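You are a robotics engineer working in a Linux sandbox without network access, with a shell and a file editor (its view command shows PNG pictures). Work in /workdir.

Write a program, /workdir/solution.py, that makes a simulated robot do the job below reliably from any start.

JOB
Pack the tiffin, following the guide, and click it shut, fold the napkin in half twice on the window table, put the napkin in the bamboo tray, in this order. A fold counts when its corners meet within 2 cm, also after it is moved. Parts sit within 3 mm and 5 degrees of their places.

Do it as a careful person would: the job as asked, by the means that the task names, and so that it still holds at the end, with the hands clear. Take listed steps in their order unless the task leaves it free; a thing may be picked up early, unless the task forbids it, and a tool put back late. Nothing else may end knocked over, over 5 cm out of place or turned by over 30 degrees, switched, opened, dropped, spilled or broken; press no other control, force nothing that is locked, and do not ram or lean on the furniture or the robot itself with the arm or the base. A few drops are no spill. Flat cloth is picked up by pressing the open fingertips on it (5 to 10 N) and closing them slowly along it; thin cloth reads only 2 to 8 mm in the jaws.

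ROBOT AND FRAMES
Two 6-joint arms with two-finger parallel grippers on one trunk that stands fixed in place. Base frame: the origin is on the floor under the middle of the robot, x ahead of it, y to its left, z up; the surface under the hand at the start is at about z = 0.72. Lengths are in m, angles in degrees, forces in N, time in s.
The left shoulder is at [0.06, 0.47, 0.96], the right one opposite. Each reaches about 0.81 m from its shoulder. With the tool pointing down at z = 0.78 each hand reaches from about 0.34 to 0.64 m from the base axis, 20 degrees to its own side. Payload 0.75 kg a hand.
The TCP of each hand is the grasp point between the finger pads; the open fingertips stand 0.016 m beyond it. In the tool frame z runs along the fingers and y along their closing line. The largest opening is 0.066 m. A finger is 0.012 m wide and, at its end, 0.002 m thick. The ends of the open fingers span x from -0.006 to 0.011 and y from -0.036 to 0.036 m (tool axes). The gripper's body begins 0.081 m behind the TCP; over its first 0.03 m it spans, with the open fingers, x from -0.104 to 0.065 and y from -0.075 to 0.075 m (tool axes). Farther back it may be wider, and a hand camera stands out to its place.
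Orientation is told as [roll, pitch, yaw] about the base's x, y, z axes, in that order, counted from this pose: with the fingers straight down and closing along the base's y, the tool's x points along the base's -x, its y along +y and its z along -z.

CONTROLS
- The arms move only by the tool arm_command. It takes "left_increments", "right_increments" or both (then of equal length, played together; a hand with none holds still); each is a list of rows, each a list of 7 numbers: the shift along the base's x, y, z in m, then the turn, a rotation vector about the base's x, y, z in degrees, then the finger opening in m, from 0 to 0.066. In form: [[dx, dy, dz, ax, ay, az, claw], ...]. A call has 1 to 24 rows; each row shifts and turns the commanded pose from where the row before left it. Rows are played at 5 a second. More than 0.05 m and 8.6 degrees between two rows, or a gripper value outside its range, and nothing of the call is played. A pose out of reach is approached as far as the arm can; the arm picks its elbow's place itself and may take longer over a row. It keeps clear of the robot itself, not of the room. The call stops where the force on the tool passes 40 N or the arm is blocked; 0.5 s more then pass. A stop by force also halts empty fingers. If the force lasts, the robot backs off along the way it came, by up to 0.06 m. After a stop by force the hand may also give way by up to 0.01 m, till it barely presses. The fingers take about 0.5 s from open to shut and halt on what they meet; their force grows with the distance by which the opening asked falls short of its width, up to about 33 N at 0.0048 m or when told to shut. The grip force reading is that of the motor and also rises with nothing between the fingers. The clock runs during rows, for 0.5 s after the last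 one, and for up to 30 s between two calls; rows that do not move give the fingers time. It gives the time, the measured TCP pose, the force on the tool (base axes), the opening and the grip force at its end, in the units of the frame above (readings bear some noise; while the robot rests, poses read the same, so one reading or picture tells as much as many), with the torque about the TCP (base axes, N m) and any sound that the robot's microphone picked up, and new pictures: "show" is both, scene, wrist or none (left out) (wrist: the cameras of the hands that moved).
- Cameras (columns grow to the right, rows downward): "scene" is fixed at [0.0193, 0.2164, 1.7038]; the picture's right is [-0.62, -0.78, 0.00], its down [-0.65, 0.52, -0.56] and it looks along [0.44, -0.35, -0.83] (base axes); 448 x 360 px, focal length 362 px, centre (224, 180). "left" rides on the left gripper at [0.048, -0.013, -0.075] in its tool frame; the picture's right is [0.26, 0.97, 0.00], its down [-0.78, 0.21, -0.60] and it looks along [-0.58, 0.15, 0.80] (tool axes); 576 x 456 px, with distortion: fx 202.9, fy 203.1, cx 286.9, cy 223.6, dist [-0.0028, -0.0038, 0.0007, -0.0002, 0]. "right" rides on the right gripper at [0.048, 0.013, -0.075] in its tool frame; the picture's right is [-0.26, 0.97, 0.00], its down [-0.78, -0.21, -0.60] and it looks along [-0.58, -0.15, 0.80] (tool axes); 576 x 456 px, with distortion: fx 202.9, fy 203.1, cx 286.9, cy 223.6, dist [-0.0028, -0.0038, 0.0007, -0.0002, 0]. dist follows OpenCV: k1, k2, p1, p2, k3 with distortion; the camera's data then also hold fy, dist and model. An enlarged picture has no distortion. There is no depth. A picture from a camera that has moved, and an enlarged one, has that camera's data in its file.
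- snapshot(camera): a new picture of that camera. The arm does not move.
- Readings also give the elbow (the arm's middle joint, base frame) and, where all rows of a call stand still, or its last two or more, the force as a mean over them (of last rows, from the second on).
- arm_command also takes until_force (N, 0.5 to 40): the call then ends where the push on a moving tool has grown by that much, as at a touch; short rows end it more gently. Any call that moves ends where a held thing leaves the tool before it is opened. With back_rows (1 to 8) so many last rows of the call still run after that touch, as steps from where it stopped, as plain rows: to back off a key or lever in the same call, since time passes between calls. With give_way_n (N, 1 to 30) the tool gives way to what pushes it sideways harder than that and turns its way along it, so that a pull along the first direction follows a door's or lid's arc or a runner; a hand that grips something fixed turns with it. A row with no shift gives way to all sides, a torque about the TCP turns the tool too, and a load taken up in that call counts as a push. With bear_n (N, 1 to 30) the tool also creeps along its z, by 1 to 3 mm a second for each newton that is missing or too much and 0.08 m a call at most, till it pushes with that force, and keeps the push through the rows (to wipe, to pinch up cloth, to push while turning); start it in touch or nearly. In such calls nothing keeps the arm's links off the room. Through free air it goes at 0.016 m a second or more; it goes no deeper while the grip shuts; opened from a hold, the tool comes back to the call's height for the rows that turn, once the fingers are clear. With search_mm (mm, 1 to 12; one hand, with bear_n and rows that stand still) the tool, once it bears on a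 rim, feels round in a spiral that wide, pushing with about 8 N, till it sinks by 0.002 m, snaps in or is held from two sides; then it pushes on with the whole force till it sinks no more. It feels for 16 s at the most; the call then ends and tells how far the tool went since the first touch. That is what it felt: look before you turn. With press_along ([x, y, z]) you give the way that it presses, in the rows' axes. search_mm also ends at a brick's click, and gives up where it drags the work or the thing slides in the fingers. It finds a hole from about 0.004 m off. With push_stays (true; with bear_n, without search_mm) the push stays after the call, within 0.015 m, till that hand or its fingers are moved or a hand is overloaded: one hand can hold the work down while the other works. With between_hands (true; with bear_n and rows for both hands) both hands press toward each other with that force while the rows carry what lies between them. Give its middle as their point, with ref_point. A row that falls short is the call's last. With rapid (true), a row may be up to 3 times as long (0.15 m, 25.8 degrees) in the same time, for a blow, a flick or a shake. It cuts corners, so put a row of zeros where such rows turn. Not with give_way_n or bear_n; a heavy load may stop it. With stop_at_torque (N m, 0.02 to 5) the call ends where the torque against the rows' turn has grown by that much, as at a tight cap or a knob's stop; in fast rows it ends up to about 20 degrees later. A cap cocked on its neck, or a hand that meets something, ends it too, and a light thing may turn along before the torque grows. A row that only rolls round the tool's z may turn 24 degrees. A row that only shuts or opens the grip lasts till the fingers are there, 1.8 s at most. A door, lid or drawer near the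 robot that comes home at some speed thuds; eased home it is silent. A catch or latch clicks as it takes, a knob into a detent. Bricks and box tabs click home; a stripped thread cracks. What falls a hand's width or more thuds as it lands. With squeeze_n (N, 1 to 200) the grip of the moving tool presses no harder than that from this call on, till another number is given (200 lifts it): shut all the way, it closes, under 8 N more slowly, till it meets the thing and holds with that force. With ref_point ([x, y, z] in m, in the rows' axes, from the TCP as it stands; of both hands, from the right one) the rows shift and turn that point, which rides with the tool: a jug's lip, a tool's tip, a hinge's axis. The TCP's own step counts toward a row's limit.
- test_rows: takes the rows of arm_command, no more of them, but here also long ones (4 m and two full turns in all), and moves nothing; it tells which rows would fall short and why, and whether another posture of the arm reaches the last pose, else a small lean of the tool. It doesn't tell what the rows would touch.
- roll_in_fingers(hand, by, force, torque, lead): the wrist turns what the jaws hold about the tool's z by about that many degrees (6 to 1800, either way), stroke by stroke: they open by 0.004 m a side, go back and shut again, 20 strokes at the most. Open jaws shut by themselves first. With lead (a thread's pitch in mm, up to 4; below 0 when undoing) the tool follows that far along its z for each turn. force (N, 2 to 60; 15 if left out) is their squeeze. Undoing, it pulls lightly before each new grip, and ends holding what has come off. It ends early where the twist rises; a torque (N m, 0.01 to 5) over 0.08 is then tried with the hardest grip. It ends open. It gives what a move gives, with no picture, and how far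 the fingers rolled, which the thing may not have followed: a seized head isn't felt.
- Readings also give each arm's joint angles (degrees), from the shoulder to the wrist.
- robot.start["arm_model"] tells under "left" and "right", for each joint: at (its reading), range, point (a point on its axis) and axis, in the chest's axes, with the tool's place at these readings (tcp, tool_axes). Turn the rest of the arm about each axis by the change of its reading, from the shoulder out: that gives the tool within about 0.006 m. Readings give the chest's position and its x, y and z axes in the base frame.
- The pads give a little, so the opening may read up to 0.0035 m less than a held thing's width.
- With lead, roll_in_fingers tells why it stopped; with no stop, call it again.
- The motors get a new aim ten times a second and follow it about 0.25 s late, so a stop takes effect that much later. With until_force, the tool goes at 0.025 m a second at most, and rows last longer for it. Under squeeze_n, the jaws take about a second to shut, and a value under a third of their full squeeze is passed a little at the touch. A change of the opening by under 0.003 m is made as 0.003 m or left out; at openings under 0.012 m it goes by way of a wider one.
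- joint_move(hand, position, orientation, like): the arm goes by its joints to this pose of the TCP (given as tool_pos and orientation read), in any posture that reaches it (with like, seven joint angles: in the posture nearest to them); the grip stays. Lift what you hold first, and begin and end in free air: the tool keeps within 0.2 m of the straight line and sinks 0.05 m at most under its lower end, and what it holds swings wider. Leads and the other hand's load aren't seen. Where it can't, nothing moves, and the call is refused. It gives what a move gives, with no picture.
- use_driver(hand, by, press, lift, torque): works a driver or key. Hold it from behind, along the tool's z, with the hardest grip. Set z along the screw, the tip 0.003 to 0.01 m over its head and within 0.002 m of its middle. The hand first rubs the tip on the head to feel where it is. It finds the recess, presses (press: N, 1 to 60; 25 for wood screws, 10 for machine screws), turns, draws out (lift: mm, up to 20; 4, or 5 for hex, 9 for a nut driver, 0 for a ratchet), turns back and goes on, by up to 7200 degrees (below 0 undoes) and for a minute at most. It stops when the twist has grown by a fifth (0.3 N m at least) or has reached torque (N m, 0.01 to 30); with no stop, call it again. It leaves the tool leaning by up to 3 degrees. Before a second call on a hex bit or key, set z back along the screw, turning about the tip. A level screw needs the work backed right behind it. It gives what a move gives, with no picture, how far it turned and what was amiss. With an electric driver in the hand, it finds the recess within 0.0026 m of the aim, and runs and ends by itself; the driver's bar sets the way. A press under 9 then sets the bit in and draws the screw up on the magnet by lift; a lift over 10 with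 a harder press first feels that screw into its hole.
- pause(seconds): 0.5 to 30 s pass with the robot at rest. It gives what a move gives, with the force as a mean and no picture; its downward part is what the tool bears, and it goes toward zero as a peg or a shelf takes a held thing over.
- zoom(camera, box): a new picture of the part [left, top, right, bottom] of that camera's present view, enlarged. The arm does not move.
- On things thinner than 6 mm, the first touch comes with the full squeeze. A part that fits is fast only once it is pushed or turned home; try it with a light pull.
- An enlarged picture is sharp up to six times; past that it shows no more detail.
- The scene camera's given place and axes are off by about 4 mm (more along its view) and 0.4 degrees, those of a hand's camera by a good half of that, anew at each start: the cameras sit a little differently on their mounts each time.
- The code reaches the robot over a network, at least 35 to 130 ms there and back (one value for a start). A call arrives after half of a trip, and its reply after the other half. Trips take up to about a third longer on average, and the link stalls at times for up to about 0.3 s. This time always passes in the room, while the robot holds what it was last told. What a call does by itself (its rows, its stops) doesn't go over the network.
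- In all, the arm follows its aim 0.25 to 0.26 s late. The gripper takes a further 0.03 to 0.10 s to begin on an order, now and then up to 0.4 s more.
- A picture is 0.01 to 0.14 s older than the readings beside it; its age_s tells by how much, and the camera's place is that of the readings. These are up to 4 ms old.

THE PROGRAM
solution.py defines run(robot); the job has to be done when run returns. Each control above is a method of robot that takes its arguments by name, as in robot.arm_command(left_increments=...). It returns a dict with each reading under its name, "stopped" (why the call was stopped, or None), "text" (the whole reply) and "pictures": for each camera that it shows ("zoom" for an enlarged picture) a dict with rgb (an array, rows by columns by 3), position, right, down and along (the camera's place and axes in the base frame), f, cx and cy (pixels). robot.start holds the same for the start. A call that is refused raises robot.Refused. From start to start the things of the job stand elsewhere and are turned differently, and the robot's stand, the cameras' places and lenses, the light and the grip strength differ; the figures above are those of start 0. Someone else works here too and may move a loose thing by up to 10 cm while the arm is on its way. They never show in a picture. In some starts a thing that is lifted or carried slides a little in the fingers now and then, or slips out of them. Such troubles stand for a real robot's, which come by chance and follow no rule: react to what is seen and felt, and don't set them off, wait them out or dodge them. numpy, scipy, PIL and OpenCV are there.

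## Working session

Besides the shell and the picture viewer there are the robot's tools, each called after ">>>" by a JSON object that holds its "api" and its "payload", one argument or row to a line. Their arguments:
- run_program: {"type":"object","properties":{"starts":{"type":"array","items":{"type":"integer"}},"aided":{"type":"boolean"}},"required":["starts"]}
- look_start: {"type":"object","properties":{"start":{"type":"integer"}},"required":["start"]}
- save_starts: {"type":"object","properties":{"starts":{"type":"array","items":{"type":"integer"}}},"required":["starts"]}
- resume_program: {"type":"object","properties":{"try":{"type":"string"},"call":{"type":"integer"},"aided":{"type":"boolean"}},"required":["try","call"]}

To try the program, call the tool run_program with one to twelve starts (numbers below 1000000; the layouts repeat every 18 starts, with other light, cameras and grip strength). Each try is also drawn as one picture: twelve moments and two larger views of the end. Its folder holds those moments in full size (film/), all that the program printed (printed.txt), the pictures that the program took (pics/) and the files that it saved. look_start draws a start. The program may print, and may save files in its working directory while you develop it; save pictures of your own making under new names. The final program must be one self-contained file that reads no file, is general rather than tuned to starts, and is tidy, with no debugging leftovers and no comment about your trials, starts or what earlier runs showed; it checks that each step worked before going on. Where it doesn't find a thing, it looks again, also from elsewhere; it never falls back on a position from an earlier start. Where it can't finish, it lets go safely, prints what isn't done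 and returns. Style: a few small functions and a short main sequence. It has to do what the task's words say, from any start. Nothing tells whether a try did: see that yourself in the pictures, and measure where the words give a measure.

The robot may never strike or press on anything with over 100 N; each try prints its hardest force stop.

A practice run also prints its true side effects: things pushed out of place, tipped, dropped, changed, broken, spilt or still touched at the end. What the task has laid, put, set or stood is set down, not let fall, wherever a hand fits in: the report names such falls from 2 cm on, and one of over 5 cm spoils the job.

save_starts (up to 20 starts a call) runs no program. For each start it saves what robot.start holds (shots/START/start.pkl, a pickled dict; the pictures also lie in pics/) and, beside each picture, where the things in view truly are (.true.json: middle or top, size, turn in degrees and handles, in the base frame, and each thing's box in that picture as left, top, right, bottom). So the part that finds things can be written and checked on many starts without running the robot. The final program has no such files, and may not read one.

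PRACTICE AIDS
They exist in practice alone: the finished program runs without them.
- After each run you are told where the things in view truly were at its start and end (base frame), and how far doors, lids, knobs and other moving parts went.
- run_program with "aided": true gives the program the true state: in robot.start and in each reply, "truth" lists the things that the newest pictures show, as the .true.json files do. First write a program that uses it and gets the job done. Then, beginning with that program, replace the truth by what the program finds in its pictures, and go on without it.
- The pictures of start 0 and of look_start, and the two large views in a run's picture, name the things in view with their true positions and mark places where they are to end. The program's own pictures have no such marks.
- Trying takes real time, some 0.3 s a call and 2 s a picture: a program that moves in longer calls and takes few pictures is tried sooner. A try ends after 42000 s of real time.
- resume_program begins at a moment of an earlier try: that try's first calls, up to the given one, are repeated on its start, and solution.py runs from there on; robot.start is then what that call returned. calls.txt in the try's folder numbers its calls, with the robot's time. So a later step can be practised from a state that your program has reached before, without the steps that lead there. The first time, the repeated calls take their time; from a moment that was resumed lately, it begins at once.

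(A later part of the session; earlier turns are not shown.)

View /workdir/v/a.png

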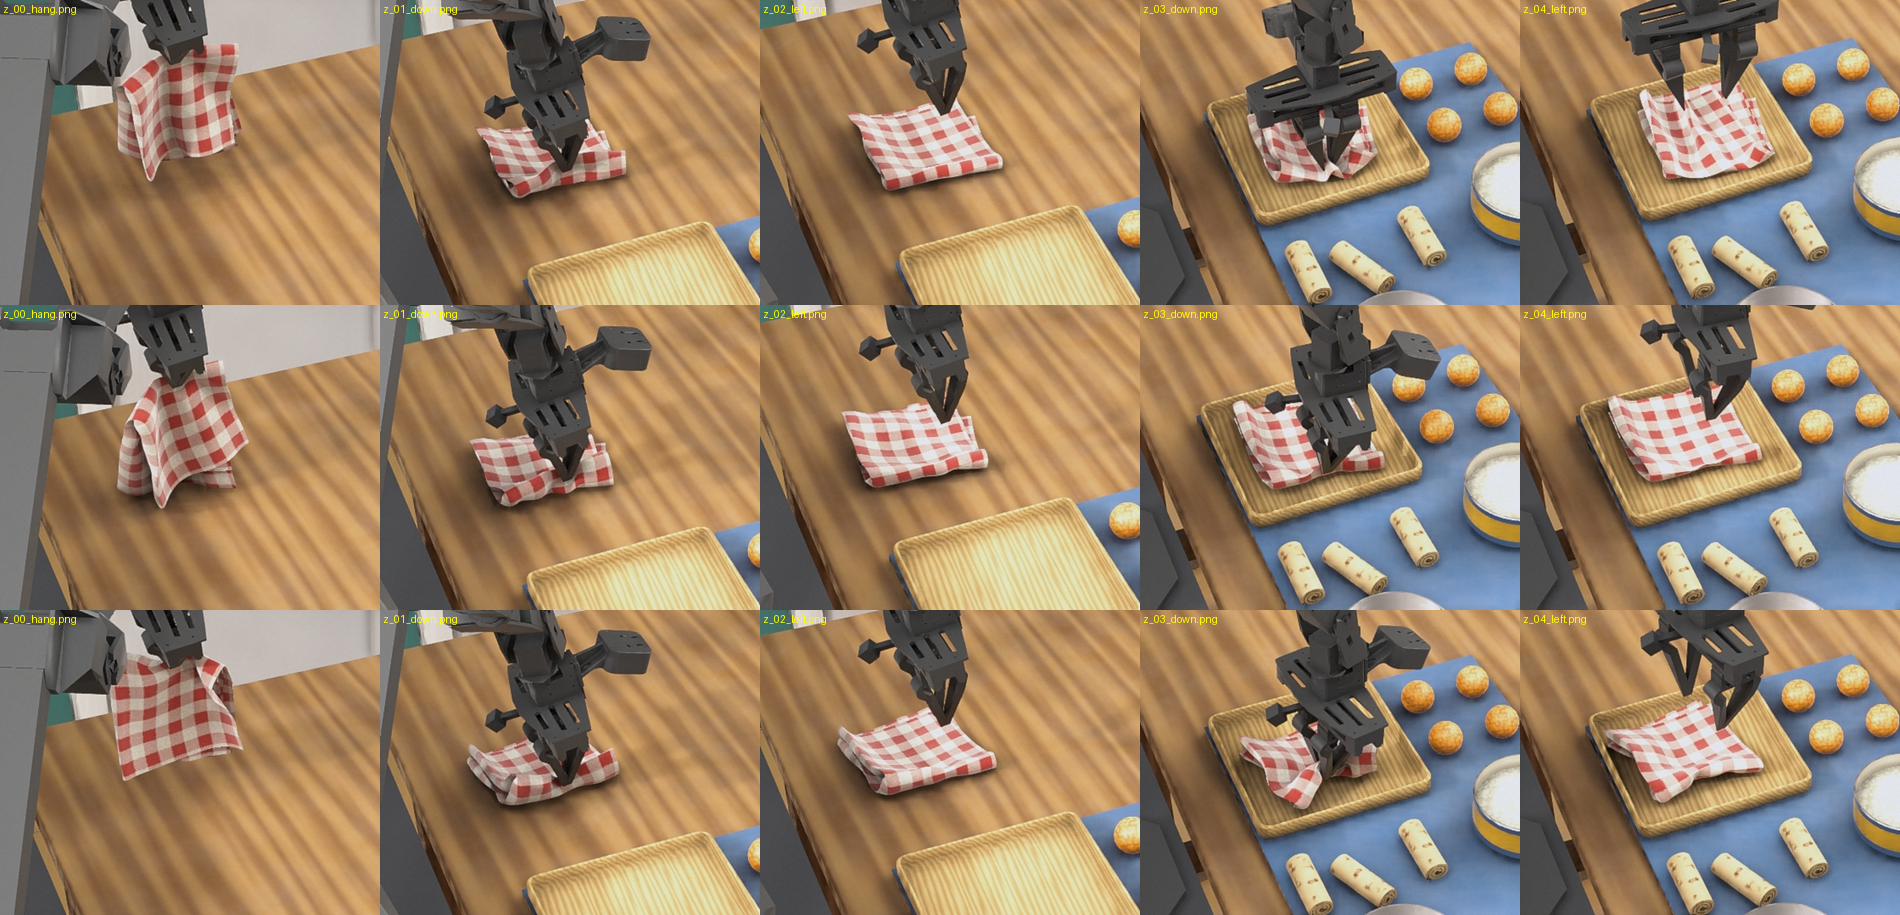

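```bash
cd /workdir
python3 - <<'E'
s=open('t_naph.py').read()
s=s.replace("else: print(tag,m(((c-c.mean(0))@B.T)[:,k].T),end=' ')","else: print(tag,'R-L,out-in,twist',m((np.array([[-.5,.5,.5,-.5],[-.5,-.5,.5,.5],[.5,-.5,.5,-.5]])@c@B.T)[:,k]),end=' ')")
open('t_naph.py','w').write(s)
s=open('t20.py').read()
s=s[:s.index("    stages,up,loop,K=")]+'''    stages,up,depth,off=(([(.062,.018)],.006,.036,-.002),([(.062,.018)],.006,.024,-.002),([(.05,.018)],.005,.036,-.002))[k%3]; loop=.025; print(stages,up,depth,off)
    o,e,inn=frame(d); yaw=bearing(e)-np.pi/2; rot=gather(d,o+depth*inn+off*e,yaw,stages,up)
    end=P(.38,.02,TABLE_Z); drape({R:(np.zeros(3),rot)},yaw+np.pi/2,end,np.pi/2,.15,.133-loop,loop)
    d.save()
'''
open('t21.py','w').write(s)
E
echo 0 > k.txt; cat t_common.py t_naph.py t21.py > t.py; ./build.sh t.py; grep -h -v "^calib\|corners\|closed\|survey" runs/039_start*/printed.txt | cut -c1-220 | grep "left\|hang\|end"
```

```text
hang t=105 {'21': 17, '30': 23}
left t=118 {'21': 15, '30': 24} [[535, 8, 722], [276, -18, 721], [262, -22, 721], [522, -12, 721]] 0.732
hang t=156 {'10': 35, '20': 21, '21': 15, '30': 31, '31': 16, '32': 13}
left t=171 {'10': 28, '20': 23, '21': 5, '30': 28, '31': 24, '32': 22} [[458, -58, 721], [430, -60, 722], [435, -60, 721], [442, -81, 721]] 0.741
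end t=178 {'10': 28, '20': 23, '21': 5, '30': 28, '31': 24, '32': 22} [[458, -58, 721], [430, -60, 722], [435, -60, 721], [442, -81, 721]] 0.741
hang t=147 {'21': 24, '30': 12}
left t=163 {'21': 5, '30': 9} [[510, 9, 722], [250, -3, 720], [247, -7, 720], [506, 17, 723]] 0.732
hang t=88 {'21': 26, '30': 32}
left t=98 {'21': 19, '30': 26} [[527, 16, 723], [266, 5, 721], [248, -1, 721], [508, -2, 721]] 0.735
  !! t=124.5 ['stopped in row 4 (left hand): the held thing left the tool; the commanded pose is now the measured one']
hang t=157 {'10': 38, '20': 41, '21': 18, '30': 37, '31': 19, '32': 34}
left t=167 {'10': 30, '20': 38, '21': 16, '30': 41, '31': 26, '32': 11} [[443, -60, 721], [413, -59, 722], [408, -74, 721], [411, -85, 721]] 0.745
end t=174 {'10': 30, '20': 38, '21': 16, '30': 41, '31': 26, '32': 11} [[443, -60, 721], [413, -59, 722], [408, -74, 721], [411, -85, 721]] 0.745
hang t=93 {'21': 5, '30': 19}
left t=103 {'21': 11, '30': 6} [[519, -10, 722], [259, -3, 721], [259, -14, 721], [519, -4, 723]] 0.735
hang t=164 {'10': 13, '20': 27, '21': 24, '30': 11, '31': 7, '32': 27}
left t=180 {'10': 30, '20': 30, '21': 39, '30': 11, '31': 25, '32': 22} [[429, -83, 721], [425, -53, 721], [399, -82, 721], [420, -77, 724]] 0.747
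end t=188 {'10': 30, '20': 30, '21': 39, '30': 11, '31': 25, '32': 22} [[429, -83, 721], [425, -53, 721], [399, -82, 721], [420, -77, 724]] 0.747
```

>>> {"api": "resume_program", "payload": {
  "try": "042_start7",
  "call": 68,
  "aided": true
}}

```text
start 7: the program ran to its end; ended at 170 s after 31 calls; force stops 0; side effects: none; picture: runs/051_start7/film.png
truly, at the start (base frame, m): yellow rice tin middle [0.525, -0.463, 0.752], turned -90.0 degrees; roti roll middle [0.289, -0.462, 0.739], turned 0.0 degrees; roti roll middle [0.339, -0.478, 0.739], turned -157.0 degrees; roti roll middle [0.409, -0.462, 0.739], turned 0.0 degrees; laddoo sweet middle [0.497, -0.253, 0.747], turned -90.0 degrees; laddoo sweet middle [0.497, -0.328, 0.747], turned -90.0 degrees; laddoo sweet middle [0.565, -0.253, 0.747], turned -90.0 degrees; laddoo sweet middle [0.565, -0.328, 0.747], turned -90.0 degrees; red tiffin tin middle [0.329, -0.599, 0.752], turned -90.0 degrees; green tiffin tin middle [0.414, -0.725, 0.755], turned -90.0 degrees; tiffin lid middle [0.514, -0.613, 0.744], turned -90.0 degrees; napkin middle [0.403, 0.103, 0.72], its own corners [[0.305, 0.267, 0.721], [0.24, 0.015, 0.721], [0.494, -0.054, 0.721], [0.559, 0.198, 0.722]], 100% lying open; window table top [0.605, -0.45, 0.72], turned -90.0 degrees; tray top [0.363, -0.289, 0.733], turned -90.0 degrees; blue board middle [0.43, -0.488, 0.724], turned -90.0 degrees; bamboo tray middle [0.363, -0.289, 0.739], turned -90.0 degrees
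truly, at the end (base frame, m): yellow rice tin middle [0.525, -0.463, 0.752], turned -90.0 degrees; roti roll middle [0.289, -0.462, 0.739], turned 0.0 degrees; roti roll middle [0.339, -0.478, 0.739], turned -157.0 degrees; roti roll middle [0.409, -0.462, 0.739], turned 0.0 degrees; laddoo sweet middle [0.497, -0.253, 0.747], turned -90.0 degrees; laddoo sweet middle [0.497, -0.328, 0.747], turned -90.0 degrees; laddoo sweet middle [0.565, -0.253, 0.747], turned -90.0 degrees; laddoo sweet middle [0.565, -0.328, 0.747], turned -90.0 degrees; red tiffin tin middle [0.329, -0.599, 0.752], turned -90.0 degrees; green tiffin tin middle [0.414, -0.725, 0.755], turned -90.0 degrees; tiffin lid middle [0.514, -0.613, 0.744], turned -90.0 degrees; napkin middle [0.365, -0.048, 0.733], its own corners [[0.362, 0.034, 0.722], [0.456, -0.126, 0.721], [0.43, -0.065, 0.721], [0.391, -0.035, 0.721]], 29% lying open; window table top [0.605, -0.45, 0.72], turned -90.0 degrees; tray top [0.363, -0.289, 0.733], turned -90.0 degrees; bamboo tray middle [0.363, -0.289, 0.739], turned -90.0 degrees
[(0.062, 0.018)] 0.006 0.036 -0.002
z 1.1 2 shut  [[109, -87, -86, 92]] w [0.0078] hang R-L,out-in,twist [[9], [53], [10]] left R-L,out-in,twist [[-95, -67], [-4, -1], [65, 28]] MAX 186 t=170
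```

>>> {"api": "resume_program", "payload": {
  "try": "042_start7",
  "call": 68,
  "aided": true
}}

```text
start 7: the program ran to its end; ended at 165 s after 32 calls; force stops 0; side effects: none; picture: runs/052_start7/film.png
truly, at the start (base frame, m): yellow rice tin middle [0.525, -0.463, 0.752], turned -90.0 degrees; roti roll middle [0.289, -0.462, 0.739], turned 0.0 degrees; roti roll middle [0.339, -0.478, 0.739], turned -157.0 degrees; roti roll middle [0.409, -0.462, 0.739], turned 0.0 degrees; laddoo sweet middle [0.497, -0.253, 0.747], turned -90.0 degrees; laddoo sweet middle [0.497, -0.328, 0.747], turned -90.0 degrees; laddoo sweet middle [0.565, -0.253, 0.747], turned -90.0 degrees; laddoo sweet middle [0.565, -0.328, 0.747], turned -90.0 degrees; red tiffin tin middle [0.329, -0.599, 0.752], turned -90.0 degrees; green tiffin tin middle [0.414, -0.725, 0.755], turned -90.0 degrees; tiffin lid middle [0.514, -0.613, 0.744], turned -90.0 degrees; napkin middle [0.403, 0.103, 0.72], its own corners [[0.305, 0.267, 0.721], [0.24, 0.015, 0.721], [0.494, -0.054, 0.721], [0.559, 0.198, 0.722]], 100% lying open; window table top [0.605, -0.45, 0.72], turned -90.0 degrees; tray top [0.363, -0.289, 0.733], turned -90.0 degrees; blue board middle [0.43, -0.488, 0.724], turned -90.0 degrees; bamboo tray middle [0.363, -0.289, 0.739], turned -90.0 degrees
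truly, at the end (base frame, m): yellow rice tin middle [0.525, -0.463, 0.752], turned -90.0 degrees; roti roll middle [0.289, -0.462, 0.739], turned 0.0 degrees; roti roll middle [0.339, -0.478, 0.739], turned -157.0 degrees; roti roll middle [0.409, -0.462, 0.739], turned 0.0 degrees; laddoo sweet middle [0.497, -0.253, 0.747], turned -90.0 degrees; laddoo sweet middle [0.497, -0.328, 0.747], turned -90.0 degrees; laddoo sweet middle [0.565, -0.253, 0.747], turned -90.0 degrees; laddoo sweet middle [0.565, -0.328, 0.747], turned -90.0 degrees; red tiffin tin middle [0.329, -0.599, 0.752], turned -90.0 degrees; green tiffin tin middle [0.414, -0.725, 0.755], turned -90.0 degrees; tiffin lid middle [0.514, -0.613, 0.744], turned -90.0 degrees; napkin middle [0.355, -0.023, 0.729], its own corners [[0.421, -0.077, 0.721], [0.428, -0.072, 0.721], [0.433, -0.061, 0.721], [0.426, -0.052, 0.721]], 26% lying open; window table top [0.605, -0.45, 0.72], turned -90.0 degrees; tray top [0.363, -0.289, 0.733], turned -90.0 degrees; bamboo tray middle [0.363, -0.289, 0.739], turned -90.0 degrees
[(0.062, 0.018)] 0.006 0.024 -0.002
z 0.5 2 shut  [[106, -106, -99, 90]] w [0.0022] hang R-L,out-in,twist [[5], [16], [-1]] left R-L,out-in,twist [[-2, -7], [18, -5], [-7, 0]] MAX 25 t=165
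```

>>> {"api": "resume_program", "payload": {
  "try": "042_start7",
  "call": 68,
  "aided": true
}}

```text
start 7: the program ran to its end; ended at 165 s after 32 calls; force stops 0; side effects: none; picture: runs/053_start7/film.png
truly, at the start (base frame, m): yellow rice tin middle [0.525, -0.463, 0.752], turned -90.0 degrees; roti roll middle [0.289, -0.462, 0.739], turned 0.0 degrees; roti roll middle [0.339, -0.478, 0.739], turned -157.0 degrees; roti roll middle [0.409, -0.462, 0.739], turned 0.0 degrees; laddoo sweet middle [0.497, -0.253, 0.747], turned -90.0 degrees; laddoo sweet middle [0.497, -0.328, 0.747], turned -90.0 degrees; laddoo sweet middle [0.565, -0.253, 0.747], turned -90.0 degrees; laddoo sweet middle [0.565, -0.328, 0.747], turned -90.0 degrees; red tiffin tin middle [0.329, -0.599, 0.752], turned -90.0 degrees; green tiffin tin middle [0.414, -0.725, 0.755], turned -90.0 degrees; tiffin lid middle [0.514, -0.613, 0.744], turned -90.0 degrees; napkin middle [0.403, 0.103, 0.72], its own corners [[0.305, 0.267, 0.721], [0.24, 0.015, 0.721], [0.494, -0.054, 0.721], [0.559, 0.198, 0.722]], 100% lying open; window table top [0.605, -0.45, 0.72], turned -90.0 degrees; tray top [0.363, -0.289, 0.733], turned -90.0 degrees; blue board middle [0.43, -0.488, 0.724], turned -90.0 degrees; bamboo tray middle [0.363, -0.289, 0.739], turned -90.0 degrees
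truly, at the end (base frame, m): yellow rice tin middle [0.525, -0.463, 0.752], turned -90.0 degrees; roti roll middle [0.289, -0.462, 0.739], turned 0.0 degrees; roti roll middle [0.339, -0.478, 0.739], turned -157.0 degrees; roti roll middle [0.409, -0.462, 0.739], turned 0.0 degrees; laddoo sweet middle [0.497, -0.253, 0.747], turned -90.0 degrees; laddoo sweet middle [0.497, -0.328, 0.747], turned -90.0 degrees; laddoo sweet middle [0.565, -0.253, 0.747], turned -90.0 degrees; laddoo sweet middle [0.565, -0.328, 0.747], turned -90.0 degrees; red tiffin tin middle [0.329, -0.599, 0.752], turned -90.0 degrees; green tiffin tin middle [0.414, -0.725, 0.755], turned -90.0 degrees; tiffin lid middle [0.514, -0.613, 0.744], turned -90.0 degrees; napkin middle [0.369, -0.044, 0.735], its own corners [[0.385, 0.064, 0.724], [0.432, -0.146, 0.721], [0.412, -0.079, 0.725], [0.395, -0.085, 0.721]], 25% lying open; window table top [0.605, -0.45, 0.72], turned -90.0 degrees; tray top [0.363, -0.289, 0.733], turned -90.0 degrees; bamboo tray middle [0.363, -0.289, 0.739], turned -90.0 degrees
[(0.05, 0.018)] 0.005 0.036 -0.002
z -0.2 2 shut  [[113, -103, -102, 103]] w [0.0085] hang R-L,out-in,twist [[11], [40], [12]] left R-L,out-in,twist [[-102, -32], [-41, 5], [108, 15]] MAX 215 t=165
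```

```bash
cd /workdir; python3 mont.py 6 300 runs/05[123]_start7/z_*.png
```

```text
(no output)
```

View /workdir/v/a.png

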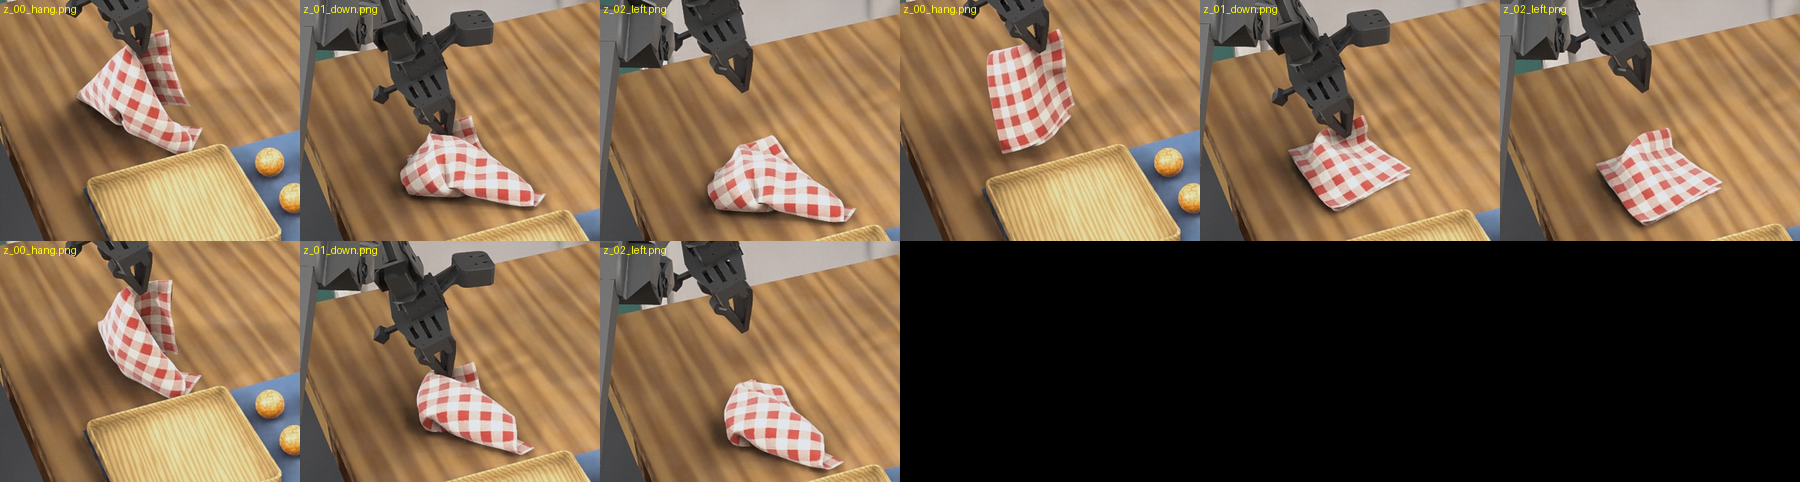

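```bash
cd /workdir
python3 - <<'E'
s=open('src/70_napkin.py').read()
a=s.index('def pinch(poses'); b=s.index('def carry(')
s=s[:a]+'''def press_on(poses):
    """Set the open fingertips on the cloth at these poses, both pressing alike."""
    creep = {arm: 0.004 * unit(at(pos - arm.shoulder, 0)) for arm, (pos, _) in poses.items()}
    for height in (0.035, 0.014):
        settle({arm: (pos - creep[arm] + height * UP, rot) for arm, (pos, rot) in poses.items()}, height / 8)
    play({arm: [[*-creep[arm] / 9, 0, 0, 0, arm.opening]] * 9 for arm in poses}, **PRESS)
    play({arm: [levelling(arm)] + [[0] * 6 + [arm.opening]] * 2 for arm in poses}, **PRESS)
    DEBUG("pressed", poses)


def stroke(arms, widths):
    """Move the pressed fingertips through these openings."""
    play({arm: [[0] * 6 + [width] for width in widths] for arm in arms}, **PRESS)
    for arm in arms:
        arm.opening = widths[-1]


def pinch_layer(poses):
    """Pinch up a single layer."""
    press_on(poses)
    stroke(poses, [*np.linspace(0.036, 0.012, 7), 0, 0, 0])
    for _ in range(3):
        halted = [arm for arm in poses if arm.width > 0.004]
        if halted:
            stroke(halted, (0.026, 0.026, 0, 0, 0))
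    DEBUG("shut", poses)


def pinch_layers(arm, pose, rise=0.006):
    """Push several layers up into a ridge, ease off the table, and take the ridge by its faces."""
    press_on({arm: pose})
    level = arm.pos[2]
    stroke([arm], [*np.linspace(arm.opening, RIDGE, 11)[1:], RIDGE])
    play({arm: [[0, 0, 0.012, 0, 0, 0, RIDGE]]})
    for _ in range(16):
        if arm.pos[2] > level + rise - 0.0015:
            break
        play({arm: [[0, 0, 0.003, 0, 0, 0, RIDGE]]})
    DEBUG("closed", arm.pos[2] - level)
    arm.grip(0.0, 2)
    DEBUG("shut", [arm])


'''+s[b:]
s=s.replace("PINCH, RIDGE, INSET, SLACK = 0.062, 0.018, 0.03, 0.002","PINCH, RIDGE, INSET, SLACK = 0.04, 0.018, 0.03, 0.002\nPRESS = dict(bear_n=9, press_along=[0, 0, -1])")
s=s.replace("right.opening = FIRST","right.opening = PINCH").replace("    pinch(poses)\n","    pinch_layer(poses)\n")
a=s.index('def second_fold(')
s=s[:a]+'''def second_fold(arm, box, end):
    """Pinch the doubled napkin near the middle of its open side, let its ends hang together, and draw them out flat."""
    middle, sides, angle = box
    arm.opening, inward = WIDE, -heading(angle)
    guess = middle - inward * sides[0] / 2
    arm.move(*arm.reaching(guess + 0.01 * inward + 0.13 * UP, hand_pose(angle), angle))
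    spot = edge_middle(Cloth([look(arm)], guess, 0.2), guess, inward) + DEPTH * inward
    DEBUG("aim", spot, box[0])
    pose = arm.reaching(spot, hand_pose(angle), angle)
    pinch_layers(arm, pose)
    drape({arm: (np.zeros(3), pose[1])}, angle + np.pi / 2, end, np.pi / 2, 0.15, loop=0.025)
'''
open('src/70_napkin.py','w').write(s)
s=open('t_naph.py').read()
s=s.replace("""if tag=='closed': d.closed=getattr(d,'closed',[])+[[round(A.tip[2]*1e3-720,1) for A in a[0]]]; return""","""if tag=='closed': print('up %.1f'%(a[0]*1e3),end=' '); return""")
s=s.replace("[m((p-c.mean(0))@e) for p in a]); return","[m((p-c.mean(0))@e) for p in a],m((a[0]-c.mean(0))@np.cross(UP,e)),end=' '); return")
s=s.replace("box=survey(L,P(.4,.03,TABLE_Z)); park(L); second_fold(R,box,P(.35,.04,TABLE_Z))","box=survey(L,P(.4,.03,TABLE_Z)); second_fold(L,box,P(.43,.12,TABLE_Z))")
s=s.replace("d.closed if len(d.closed)>1 else '',","").replace("[(P(.40,.035,.72),P(.13,.26,0),.15)]*2","[(P(.40,.035,.72),P(.13,.26,0),.15)]")
s=s.replace("at(R.tip,.75) if d.stage>1","at((L if d.stage==2 else R).tip,.75) if d.stage>1").replace("'t=%.0f'%R.reply['t']","'t=%.0f'%max(R.reply['t'],L.reply['t'])")
open('t_naph.py','w').write(s)
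E
cat > t16.py <<'E'
def run(robot):
    d=Dev(robot); L,R=d.L,d.R; hook(d); c=d.true('napkin')[0]['centre']
    globals().update(DEPTH=.024,WIDE=.062 if c[1]<.1 else .054); print('WIDE',WIDE)
    try:
        L.move(P(.3,.3,.95)); d.calib(); calibL(d); napkin_steps(d,(1,2))
    except Trouble as e: print('TROUBLE',e)
    finally: d.save()
E
cat t_common.py t_naph.py t16.py > t.py; ./build.sh t.py; for y in .3; do YAW=$y DRY=1 python3 dry.py 8 2>&1| tail -1; done
```

```text
dry ok 129.79999999999998 53
```

>>> {"api": "run_program", "payload": {
  "starts": [0,21,24,25,26,29,22,34],
  "aided": true
}}

```text
start 0: the program ran to its end; ended at 192 s after 111 calls; force stops 0; side effects: none; picture: runs/054_start0/film.png
truly, at the start (base frame, m): yellow rice tin middle [0.53, -0.465, 0.752], turned -90.0 degrees; roti roll middle [0.294, -0.465, 0.739], turned 0.0 degrees; roti roll middle [0.437, -0.562, 0.739], turned -176.0 degrees; roti roll middle [0.414, -0.465, 0.739], turned 0.0 degrees; laddoo sweet middle [0.496, -0.31, 0.747], turned 172.0 degrees; laddoo sweet middle [0.563, -0.206, 0.747], turned -82.0 degrees; laddoo sweet middle [0.587, -0.339, 0.747], turned 156.0 degrees; red tiffin tin middle [0.335, -0.602, 0.752], turned -90.0 degrees; green tiffin tin middle [0.42, -0.728, 0.755], turned -90.0 degrees; tiffin lid middle [0.52, -0.615, 0.744], turned -90.0 degrees; napkin middle [0.421, 0.065, 0.72], its own corners [[0.334, 0.235, 0.721], [0.253, -0.012, 0.721], [0.502, -0.097, 0.721], [0.582, 0.15, 0.722]], 100% lying open; window table top [0.605, -0.45, 0.72], turned -90.0 degrees; tray top [0.367, -0.292, 0.733], turned -90.0 degrees; blue board middle [0.435, -0.49, 0.724], turned -90.0 degrees; bamboo tray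 middle [0.367, -0.292, 0.739], turned -90.0 degrees
truly, at the end (base frame, m): yellow rice tin middle [0.53, -0.465, 0.752], turned -90.0 degrees; roti roll middle [0.294, -0.465, 0.739], turned 0.0 degrees; roti roll middle [0.414, -0.465, 0.739], turned 0.0 degrees; laddoo sweet middle [0.501, -0.255, 0.747], turned -90.0 degrees; laddoo sweet middle [0.496, -0.31, 0.747], turned 172.0 degrees; laddoo sweet middle [0.563, -0.206, 0.747], turned -82.0 degrees; laddoo sweet middle [0.587, -0.339, 0.747], turned 156.0 degrees; red tiffin tin middle [0.335, -0.602, 0.752], turned -90.0 degrees; green tiffin tin middle [0.42, -0.728, 0.755], turned -90.0 degrees; tiffin lid middle [0.52, -0.615, 0.744], turned -90.0 degrees; napkin middle [0.412, 0.072, 0.727], its own corners [[0.483, 0.029, 0.721], [0.48, 0.024, 0.721], [0.499, 0.049, 0.721], [0.494, 0.06, 0.721]], 29% lying open; window table top [0.605, -0.45, 0.72], turned -90.0 degrees; tray top [0.367, -0.292, 0.733], turned -90.0 degrees; bamboo tray middle [0.367, -0.292, 0.739], turned -90.0 degrees; blue board middle [0.435, -0.49, 0.724], turned -90.0 degrees
WIDE 0.062
calib 266 0.27
calibL 431 0.09
1 shut [[-103, 118], [114, -116]] w [0.0018, 0.0018] hang [-2] [20] left [3, -15] [25, -16] MAX 30 t=124
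   aim [-2, 5] 8 up 4.7 2 shut [[110, -106, -94, 91]] w [0.0025] hang R-L,out-in,twist [[4], [16], [-2]] left R-L,out-in,twist [[-8, -1], [28, -15], [-3, -4]] MAX 39 t=192

start 21: the program ran to its end; ended at 185 s after 105 calls; force stops 0; side effects: none; picture: runs/054_start21/film.png
truly, at the start (base frame, m): yellow rice tin middle [0.53, -0.465, 0.752], turned -90.0 degrees; roti roll middle [0.294, -0.465, 0.739], turned 0.0 degrees; roti roll middle [0.354, -0.465, 0.739], turned 0.0 degrees; roti roll middle [0.426, -0.443, 0.739], turned 148.0 degrees; laddoo sweet middle [0.501, -0.255, 0.747], turned -90.0 degrees; laddoo sweet middle [0.501, -0.33, 0.747], turned -90.0 degrees; laddoo sweet middle [0.593, -0.206, 0.747], turned 35.0 degrees; laddoo sweet middle [0.569, -0.33, 0.747], turned -90.0 degrees; red tiffin tin middle [0.335, -0.602, 0.752], turned -90.0 degrees; green tiffin tin middle [0.42, -0.728, 0.755], turned -90.0 degrees; tiffin lid middle [0.52, -0.615, 0.744], turned -90.0 degrees; napkin middle [0.433, 0.092, 0.72], its own corners [[0.309, 0.237, 0.721], [0.288, -0.022, 0.721], [0.55, -0.047, 0.721], [0.571, 0.212, 0.722]], 100% lying open; window table top [0.605, -0.45, 0.72], turned -90.0 degrees; tray top [0.367, -0.265, 0.733], turned -88.0 degrees; blue board middle [0.435, -0.49, 0.724], turned -90.0 degrees; bamboo tray middle [0.367, -0.265, 0.739], turned -88.0 degrees
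truly, at the end (base frame, m): yellow rice tin middle [0.53, -0.465, 0.752], turned -90.0 degrees; roti roll middle [0.294, -0.465, 0.739], turned 0.0 degrees; roti roll middle [0.354, -0.465, 0.739], turned 0.0 degrees; roti roll middle [0.426, -0.443, 0.739], turned 148.0 degrees; laddoo sweet middle [0.501, -0.255, 0.747], turned -90.0 degrees; laddoo sweet middle [0.501, -0.33, 0.747], turned -90.0 degrees; laddoo sweet middle [0.593, -0.206, 0.747], turned 35.0 degrees; laddoo sweet middle [0.569, -0.33, 0.747], turned -90.0 degrees; red tiffin tin middle [0.335, -0.602, 0.752], turned -90.0 degrees; green tiffin tin middle [0.42, -0.728, 0.755], turned -90.0 degrees; tiffin lid middle [0.52, -0.615, 0.744], turned -90.0 degrees; napkin middle [0.404, 0.067, 0.73], its own corners [[0.45, 0.041, 0.721], [0.374, 0.041, 0.726], [0.468, 0.027, 0.721], [0.451, 0.048, 0.721]], 26% lying open; window table top [0.605, -0.45, 0.72], turned -90.0 degrees; tray top [0.367, -0.265, 0.733], turned -88.0 degrees; bamboo tray middle [0.367, -0.265, 0.739], turned -88.0 degrees; blue board middle [0.435, -0.49, 0.724], turned -90.0 degrees
WIDE 0.062
calib 293 0.22
calibL 424 0.07
1 shut [[-109, 121], [113, -116]] w [0.0018, 0.0018] hang [-5] [21] left [4, -15] [27, -15] MAX 31 t=119
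   aim [-6, -1] 7 up 4.6 2 shut [[117, -88, -93, 99]] w [0.0022] hang R-L,out-in,twist [[14], [1], [-19]] left R-L,out-in,twist [[-11, 30], [-4, -47], [-10, -47]] MAX 95 t=185

start 24: the program ran to its end; ended at 177 s after 109 calls; force stops 0; side effects: none; picture: runs/054_start24/film.png
truly, at the start (base frame, m): yellow rice tin middle [0.53, -0.465, 0.752], turned -90.0 degrees; roti roll middle [0.302, -0.484, 0.739], turned -146.0 degrees; roti roll middle [0.354, -0.465, 0.739], turned 0.0 degrees; roti roll middle [0.414, -0.465, 0.739], turned 0.0 degrees; laddoo sweet middle [0.501, -0.33, 0.747], turned -90.0 degrees; laddoo sweet middle [0.569, -0.255, 0.747], turned -90.0 degrees; laddoo sweet middle [0.569, -0.33, 0.747], turned -90.0 degrees; red tiffin tin middle [0.335, -0.602, 0.752], turned -90.0 degrees; green tiffin tin middle [0.42, -0.728, 0.755], turned -90.0 degrees; tiffin lid middle [0.52, -0.615, 0.744], turned -90.0 degrees; napkin middle [0.429, 0.079, 0.72], its own corners [[0.319, 0.235, 0.721], [0.274, -0.021, 0.721], [0.532, -0.07, 0.721], [0.577, 0.186, 0.722]], 100% lying open; tray top [0.367, -0.292, 0.733], turned -90.0 degrees; blue board middle [0.435, -0.49, 0.724], turned -90.0 degrees; bamboo tray middle [0.367, -0.292, 0.739], turned -90.0 degrees
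truly, at the end (base frame, m): yellow rice tin middle [0.53, -0.465, 0.752], turned -90.0 degrees; roti roll middle [0.302, -0.484, 0.739], turned -146.0 degrees; roti roll middle [0.354, -0.465, 0.739], turned 0.0 degrees; roti roll middle [0.414, -0.465, 0.739], turned 0.0 degrees; laddoo sweet middle [0.501, -0.255, 0.747], turned -90.0 degrees; laddoo sweet middle [0.501, -0.33, 0.747], turned -90.0 degrees; laddoo sweet middle [0.569, -0.255, 0.747], turned -90.0 degrees; laddoo sweet middle [0.569, -0.33, 0.747], turned -90.0 degrees; red tiffin tin middle [0.335, -0.602, 0.752], turned -90.0 degrees; green tiffin tin middle [0.42, -0.728, 0.755], turned -90.0 degrees; tiffin lid middle [0.52, -0.615, 0.744], turned -90.0 degrees; napkin middle [0.401, 0.073, 0.73], its own corners [[0.493, 0.035, 0.721], [0.452, 0.037, 0.728], [0.474, 0.032, 0.723], [0.454, 0.035, 0.723]], 27% lying open; tray top [0.367, -0.292, 0.733], turned -90.0 degrees; bamboo tray middle [0.367, -0.292, 0.739], turned -90.0 degrees; blue board middle [0.435, -0.49, 0.724], turned -90.0 degrees
WIDE 0.062
calib 261 0.25
calibL 431 0.11
1 shut [[-107, 124], [114, -116]] w [0.0018, 0.0016] hang [-4] [22] left [0, -15] [30, -16] MAX 34 t=121
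   aim [-1, 4] 7 up 5.8 2 shut [[110, -81, -95, 91]] w [0.0021] hang R-L,out-in,twist [[14], [3], [-10]] left R-L,out-in,twist [[-1, 11], [-3, 9], [-2, -30]] MAX 42 t=177

start 25: the program ran to its end; ended at 169 s after 106 calls; force stops 0; side effects: none; picture: runs/054_start25/film.png
truly, at the start (base frame, m): yellow rice tin middle [0.525, -0.463, 0.752], turned -90.0 degrees; roti roll middle [0.289, -0.462, 0.739], turned 0.0 degrees; roti roll middle [0.339, -0.478, 0.739], turned -157.0 degrees; roti roll middle [0.409, -0.462, 0.739], turned 0.0 degrees; laddoo sweet middle [0.497, -0.253, 0.747], turned -90.0 degrees; laddoo sweet middle [0.497, -0.328, 0.747], turned -90.0 degrees; laddoo sweet middle [0.565, -0.253, 0.747], turned -90.0 degrees; laddoo sweet middle [0.565, -0.328, 0.747], turned -90.0 degrees; red tiffin tin middle [0.329, -0.599, 0.752], turned -90.0 degrees; green tiffin tin middle [0.414, -0.725, 0.755], turned -90.0 degrees; tiffin lid middle [0.514, -0.613, 0.744], turned -90.0 degrees; napkin middle [0.403, 0.103, 0.72], its own corners [[0.305, 0.267, 0.721], [0.24, 0.015, 0.721], [0.494, -0.054, 0.721], [0.559, 0.198, 0.722]], 100% lying open; tray top [0.363, -0.289, 0.733], turned -90.0 degrees; bamboo tray middle [0.363, -0.289, 0.739], turned -90.0 degrees; blue board middle [0.43, -0.488, 0.724], turned -90.0 degrees
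truly, at the end (base frame, m): yellow rice tin middle [0.525, -0.463, 0.752], turned -90.0 degrees; roti roll middle [0.289, -0.462, 0.739], turned 0.0 degrees; roti roll middle [0.339, -0.478, 0.739], turned -157.0 degrees; roti roll middle [0.409, -0.462, 0.739], turned 0.0 degrees; laddoo sweet middle [0.497, -0.253, 0.747], turned -90.0 degrees; laddoo sweet middle [0.497, -0.328, 0.747], turned -90.0 degrees; laddoo sweet middle [0.565, -0.253, 0.747], turned -90.0 degrees; laddoo sweet middle [0.565, -0.328, 0.747], turned -90.0 degrees; red tiffin tin middle [0.329, -0.599, 0.752], turned -90.0 degrees; green tiffin tin middle [0.414, -0.725, 0.755], turned -90.0 degrees; tiffin lid middle [0.514, -0.613, 0.744], turned -90.0 degrees; napkin middle [0.411, 0.059, 0.727], its own corners [[0.454, 0.178, 0.733], [0.463, -0.052, 0.721], [0.519, 0.063, 0.721], [0.422, 0.021, 0.729]], 39% lying open; tray top [0.363, -0.289, 0.733], turned -90.0 degrees; bamboo tray middle [0.363, -0.289, 0.739], turned -90.0 degrees; blue board middle [0.43, -0.488, 0.724], turned -90.0 degrees
WIDE 0.054
calib 252 0.24
calibL 415 0.09
1 shut [[-113, 117], [110, -104]] w [0.0018, 0.0018] hang [-17] [-4] left [-14, -8] [-1, -10] MAX 16 t=109
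   aim [5, 1] 19 up 4.8 2 shut [[108, -114, -115, 93]] w [0.0082] hang R-L,out-in,twist [[7], [46], [8]] left R-L,out-in,twist [[-94, -53], [-21, -12], [136, -44]] MAX 230 t=169

start 26: the program ran to its end; ended at 179 s after 105 calls; force stops 0; side effects: none; picture: runs/054_start26/film.png
truly, at the start (base frame, m): yellow rice tin middle [0.53, -0.465, 0.752], turned -90.0 degrees; roti roll middle [0.286, -0.484, 0.739], turned 3.0 degrees; roti roll middle [0.354, -0.465, 0.739], turned 0.0 degrees; roti roll middle [0.414, -0.465, 0.739], turned 0.0 degrees; laddoo sweet middle [0.456, -0.22, 0.747], turned -20.0 degrees; laddoo sweet middle [0.501, -0.33, 0.747], turned -90.0 degrees; laddoo sweet middle [0.566, -0.212, 0.747], turned 37.0 degrees; laddoo sweet middle [0.534, -0.274, 0.747], turned 173.0 degrees; red tiffin tin middle [0.335, -0.602, 0.752], turned -90.0 degrees; green tiffin tin middle [0.42, -0.728, 0.755], turned -90.0 degrees; tiffin lid middle [0.52, -0.615, 0.744], turned -90.0 degrees; napkin middle [0.398, 0.098, 0.72], its own corners [[0.26, 0.229, 0.721], [0.266, -0.031, 0.721], [0.529, -0.029, 0.721], [0.523, 0.231, 0.722]], 100% lying open; tray top [0.314, -0.304, 0.733], turned -88.0 degrees; bamboo tray middle [0.314, -0.304, 0.739], turned -88.0 degrees; blue board middle [0.435, -0.49, 0.724], turned -90.0 degrees
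truly, at the end (base frame, m): yellow rice tin middle [0.53, -0.465, 0.752], turned -90.0 degrees; roti roll middle [0.286, -0.484, 0.739], turned 3.0 degrees; roti roll middle [0.354, -0.465, 0.739], turned 0.0 degrees; roti roll middle [0.414, -0.465, 0.739], turned 0.0 degrees; laddoo sweet middle [0.456, -0.22, 0.747], turned -20.0 degrees; laddoo sweet middle [0.501, -0.33, 0.747], turned -90.0 degrees; laddoo sweet middle [0.566, -0.212, 0.747], turned 37.0 degrees; laddoo sweet middle [0.534, -0.274, 0.747], turned 173.0 degrees; red tiffin tin middle [0.335, -0.602, 0.752], turned -90.0 degrees; green tiffin tin middle [0.42, -0.728, 0.755], turned -90.0 degrees; tiffin lid middle [0.52, -0.615, 0.744], turned -90.0 degrees; napkin middle [0.404, 0.069, 0.726], its own corners [[0.463, 0.021, 0.721], [0.489, 0.012, 0.721], [0.491, 0.03, 0.721], [0.46, 0.038, 0.721]], 29% lying open; tray top [0.314, -0.304, 0.733], turned -88.0 degrees; bamboo tray middle [0.314, -0.304, 0.739], turned -88.0 degrees; blue board middle [0.435, -0.49, 0.724], turned -90.0 degrees
WIDE 0.062
calib 289 0.25
calibL 517 0.11
1 shut [[-116, 111], [110, -110]] w [0.002, 0.002] hang [-15] [-7] left [-10, -7] [-4, -8] MAX 12 t=117
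   aim [4, 2] 18 up 5.6 2 shut [[96, -108, -98, 81]] w [0.0026] hang R-L,out-in,twist [[-6], [19], [2]] left R-L,out-in,twist [[-8, -28], [17, 0], [1, -3]] MAX 39 t=179

start 29: the program ran to its end; ended at 198 s after 120 calls; force stops 0; side effects: none; picture: runs/054_start29/film.png
truly, at the start (base frame, m): yellow rice tin middle [0.526, -0.451, 0.752], turned -93.0 degrees; roti roll middle [0.298, -0.412, 0.739], turned 3.0 degrees; roti roll middle [0.35, -0.441, 0.739], turned -3.0 degrees; roti roll middle [0.411, -0.468, 0.739], turned -149.0 degrees; laddoo sweet middle [0.513, -0.22, 0.747], turned 91.0 degrees; laddoo sweet middle [0.508, -0.284, 0.747], turned -31.0 degrees; laddoo sweet middle [0.577, -0.244, 0.747], turned -93.0 degrees; laddoo sweet middle [0.572, -0.319, 0.747], turned -93.0 degrees; red tiffin tin middle [0.323, -0.577, 0.752], turned -93.0 degrees; green tiffin tin middle [0.401, -0.708, 0.755], turned -93.0 degrees; tiffin lid middle [0.507, -0.601, 0.744], turned -93.0 degrees; napkin middle [0.433, 0.131, 0.72], its own corners [[0.308, 0.275, 0.721], [0.289, 0.016, 0.721], [0.551, -0.006, 0.721], [0.57, 0.253, 0.722]], 100% lying open; window table top [0.605, -0.45, 0.72], turned -90.0 degrees; tray top [0.373, -0.269, 0.733], turned -93.0 degrees; bamboo tray middle [0.373, -0.269, 0.739], turned -93.0 degrees; blue board middle [0.429, -0.471, 0.724], turned -93.0 degrees
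truly, at the end (base frame, m): yellow rice tin middle [0.526, -0.451, 0.752], turned -93.0 degrees; roti roll middle [0.298, -0.412, 0.739], turned 3.0 degrees; roti roll middle [0.35, -0.441, 0.739], turned -3.0 degrees; roti roll middle [0.411, -0.468, 0.739], turned -149.0 degrees; laddoo sweet middle [0.513, -0.22, 0.747], turned 91.0 degrees; laddoo sweet middle [0.508, -0.284, 0.747], turned -31.0 degrees; laddoo sweet middle [0.577, -0.244, 0.747], turned -93.0 degrees; laddoo sweet middle [0.572, -0.319, 0.747], turned -93.0 degrees; red tiffin tin middle [0.323, -0.577, 0.752], turned -93.0 degrees; green tiffin tin middle [0.401, -0.708, 0.755], turned -93.0 degrees; tiffin lid middle [0.507, -0.601, 0.744], turned -93.0 degrees; napkin middle [0.404, 0.078, 0.731], its own corners [[0.475, 0.042, 0.721], [0.475, 0.021, 0.721], [0.477, 0.034, 0.721], [0.468, 0.049, 0.721]], 25% lying open; window table top [0.605, -0.45, 0.72], turned -90.0 degrees; tray top [0.373, -0.269, 0.733], turned -93.0 degrees; bamboo tray middle [0.373, -0.269, 0.739], turned -93.0 degrees; blue board middle [0.429, -0.471, 0.724], turned -93.0 degrees
WIDE 0.054
calib 284 0.22
calibL 492 0.19
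1 shut [[-106, 109], [110, -122]] w [0.0021, 0.0021] hang [0] [-22] left [2, 7] [-5, -10] MAX 11 t=138
   aim [7, 4] 24 up 8.1 2 shut [[90, -112, -98, 90]] w [0.003] hang R-L,out-in,twist [[-9], [9], [7]] left R-L,out-in,twist [[-18, -4], [10, 2], [3, -4]] MAX 29 t=198

start 22: the program ran to its end; ended at 168 s after 106 calls; force stops 0; side effects: none; picture: runs/054_start22/film.png
truly, at the start (base frame, m): yellow rice tin middle [0.528, -0.429, 0.752], turned -90.0 degrees; roti roll middle [0.309, -0.409, 0.739], turned 97.0 degrees; roti roll middle [0.431, -0.532, 0.739], turned -172.0 degrees; roti roll middle [0.412, -0.43, 0.739], turned 0.0 degrees; laddoo sweet middle [0.498, -0.219, 0.747], turned -90.0 degrees; laddoo sweet middle [0.498, -0.294, 0.747], turned -90.0 degrees; laddoo sweet middle [0.593, -0.217, 0.747], turned 163.0 degrees; laddoo sweet middle [0.593, -0.297, 0.747], turned -177.0 degrees; red tiffin tin middle [0.333, -0.567, 0.752], turned -90.0 degrees; green tiffin tin middle [0.419, -0.693, 0.755], turned -90.0 degrees; tiffin lid middle [0.518, -0.579, 0.744], turned -90.0 degrees; napkin middle [0.361, 0.124, 0.72], its own corners [[0.215, 0.247, 0.721], [0.236, -0.013, 0.721], [0.498, 0.005, 0.721], [0.477, 0.264, 0.722]], 100% lying open; window table top [0.605, -0.45, 0.72], turned -90.0 degrees; tray top [0.364, -0.257, 0.733], turned -90.0 degrees; bamboo tray middle [0.364, -0.257, 0.739], turned -90.0 degrees; blue board middle [0.433, -0.455, 0.724], turned -90.0 degrees
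truly, at the end (base frame, m): yellow rice tin middle [0.528, -0.429, 0.752], turned -90.0 degrees; roti roll middle [0.309, -0.409, 0.739], turned 97.0 degrees; roti roll middle [0.431, -0.532, 0.739], turned -172.0 degrees; roti roll middle [0.412, -0.43, 0.739], turned 0.0 degrees; laddoo sweet middle [0.498, -0.219, 0.747], turned -90.0 degrees; laddoo sweet middle [0.498, -0.294, 0.747], turned -90.0 degrees; laddoo sweet middle [0.593, -0.217, 0.747], turned 163.0 degrees; laddoo sweet middle [0.593, -0.297, 0.747], turned -177.0 degrees; red tiffin tin middle [0.333, -0.567, 0.752], turned -90.0 degrees; green tiffin tin middle [0.419, -0.693, 0.755], turned -90.0 degrees; tiffin lid middle [0.518, -0.579, 0.744], turned -90.0 degrees; napkin middle [0.392, 0.067, 0.727], its own corners [[0.464, -0.005, 0.721], [0.453, 0.039, 0.721], [0.466, 0.023, 0.721], [0.473, 0.072, 0.722]], 29% lying open; window table top [0.605, -0.45, 0.72], turned -90.0 degrees; tray top [0.364, -0.257, 0.733], turned -90.0 degrees; bamboo tray middle [0.364, -0.257, 0.739], turned -90.0 degrees; blue board middle [0.433, -0.455, 0.724], turned -90.0 degrees
WIDE 0.054
calib 268 0.28
calibL 495 0.11
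1 shut [[-111, 121], [116, -102]] w [0.0018, 0.002] hang [-16] [23] left [-6, -20] [27, -22] MAX 35 t=115
   aim [-6, 2] 8 up 8.1 2 shut [[125, -79, -98, 93]] w [0.0024] hang R-L,out-in,twist [[27], [14], [-21]] left R-L,out-in,twist [[-2, 9], [30, -11], [-46, -2]] MAX 78 t=168

start 34: the program ran to its end; ended at 196 s after 116 calls; force stops 0; side effects: none; picture: runs/054_start34/film.png
truly, at the start (base frame, m): yellow rice tin middle [0.526, -0.457, 0.752], turned -180.0 degrees; roti roll middle [0.296, -0.444, 0.739], turned 0.0 degrees; roti roll middle [0.356, -0.445, 0.739], turned 0.0 degrees; roti roll middle [0.41, -0.427, 0.739], turned 27.0 degrees; laddoo sweet middle [0.54, -0.228, 0.747], turned -100.0 degrees; laddoo sweet middle [0.504, -0.311, 0.747], turned -90.0 degrees; laddoo sweet middle [0.597, -0.216, 0.747], turned 10.0 degrees; laddoo sweet middle [0.563, -0.353, 0.747], turned -152.0 degrees; red tiffin tin middle [0.336, -0.581, 0.752], turned -90.0 degrees; green tiffin tin middle [0.42, -0.708, 0.755], turned -90.0 degrees; tiffin lid middle [0.521, -0.596, 0.744], turned -90.0 degrees; napkin middle [0.43, 0.123, 0.72], its own corners [[0.311, 0.272, 0.721], [0.281, 0.014, 0.721], [0.542, -0.019, 0.721], [0.571, 0.239, 0.722]], 100% lying open; window table top [0.605, -0.45, 0.72], turned -90.0 degrees; tray top [0.37, -0.272, 0.733], turned -90.0 degrees; bamboo tray middle [0.37, -0.272, 0.739], turned -90.0 degrees; blue board middle [0.437, -0.47, 0.724], turned -90.0 degrees
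truly, at the end (base frame, m): yellow rice tin middle [0.526, -0.457, 0.752], turned -180.0 degrees; roti roll middle [0.296, -0.444, 0.739], turned 0.0 degrees; roti roll middle [0.356, -0.445, 0.739], turned 0.0 degrees; roti roll middle [0.41, -0.427, 0.739], turned 27.0 degrees; laddoo sweet middle [0.54, -0.228, 0.747], turned -100.0 degrees; laddoo sweet middle [0.504, -0.311, 0.747], turned -90.0 degrees; laddoo sweet middle [0.597, -0.216, 0.747], turned 10.0 degrees; laddoo sweet middle [0.563, -0.353, 0.747], turned -152.0 degrees; red tiffin tin middle [0.336, -0.581, 0.752], turned -90.0 degrees; green tiffin tin middle [0.42, -0.708, 0.755], turned -90.0 degrees; tiffin lid middle [0.521, -0.596, 0.744], turned -90.0 degrees; napkin middle [0.407, 0.066, 0.728], its own corners [[0.503, 0.035, 0.721], [0.461, 0.019, 0.723], [0.473, 0.023, 0.722], [0.466, 0.033, 0.721]], 29% lying open; window table top [0.605, -0.45, 0.72], turned -90.0 degrees; tray top [0.37, -0.272, 0.733], turned -90.0 degrees; bamboo tray middle [0.37, -0.272, 0.739], turned -90.0 degrees; blue board middle [0.437, -0.47, 0.724], turned -90.0 degrees
WIDE 0.054
calib 251 0.26
calibL 462 0.09
1 shut [[-109, 116], [110, -120]] w [0.0018, 0.0018] hang [-1] [-5] left [3, 0] [-2, -2] MAX 3 t=143
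   aim [5, 3] 18 up 6.1 2 shut [[91, -96, -100, 84]] w [0.0026] hang R-L,out-in,twist [[-2], [5], [6]] left R-L,out-in,twist [[-13, 18], [1, 12], [3, -24]] MAX 45 t=196
```

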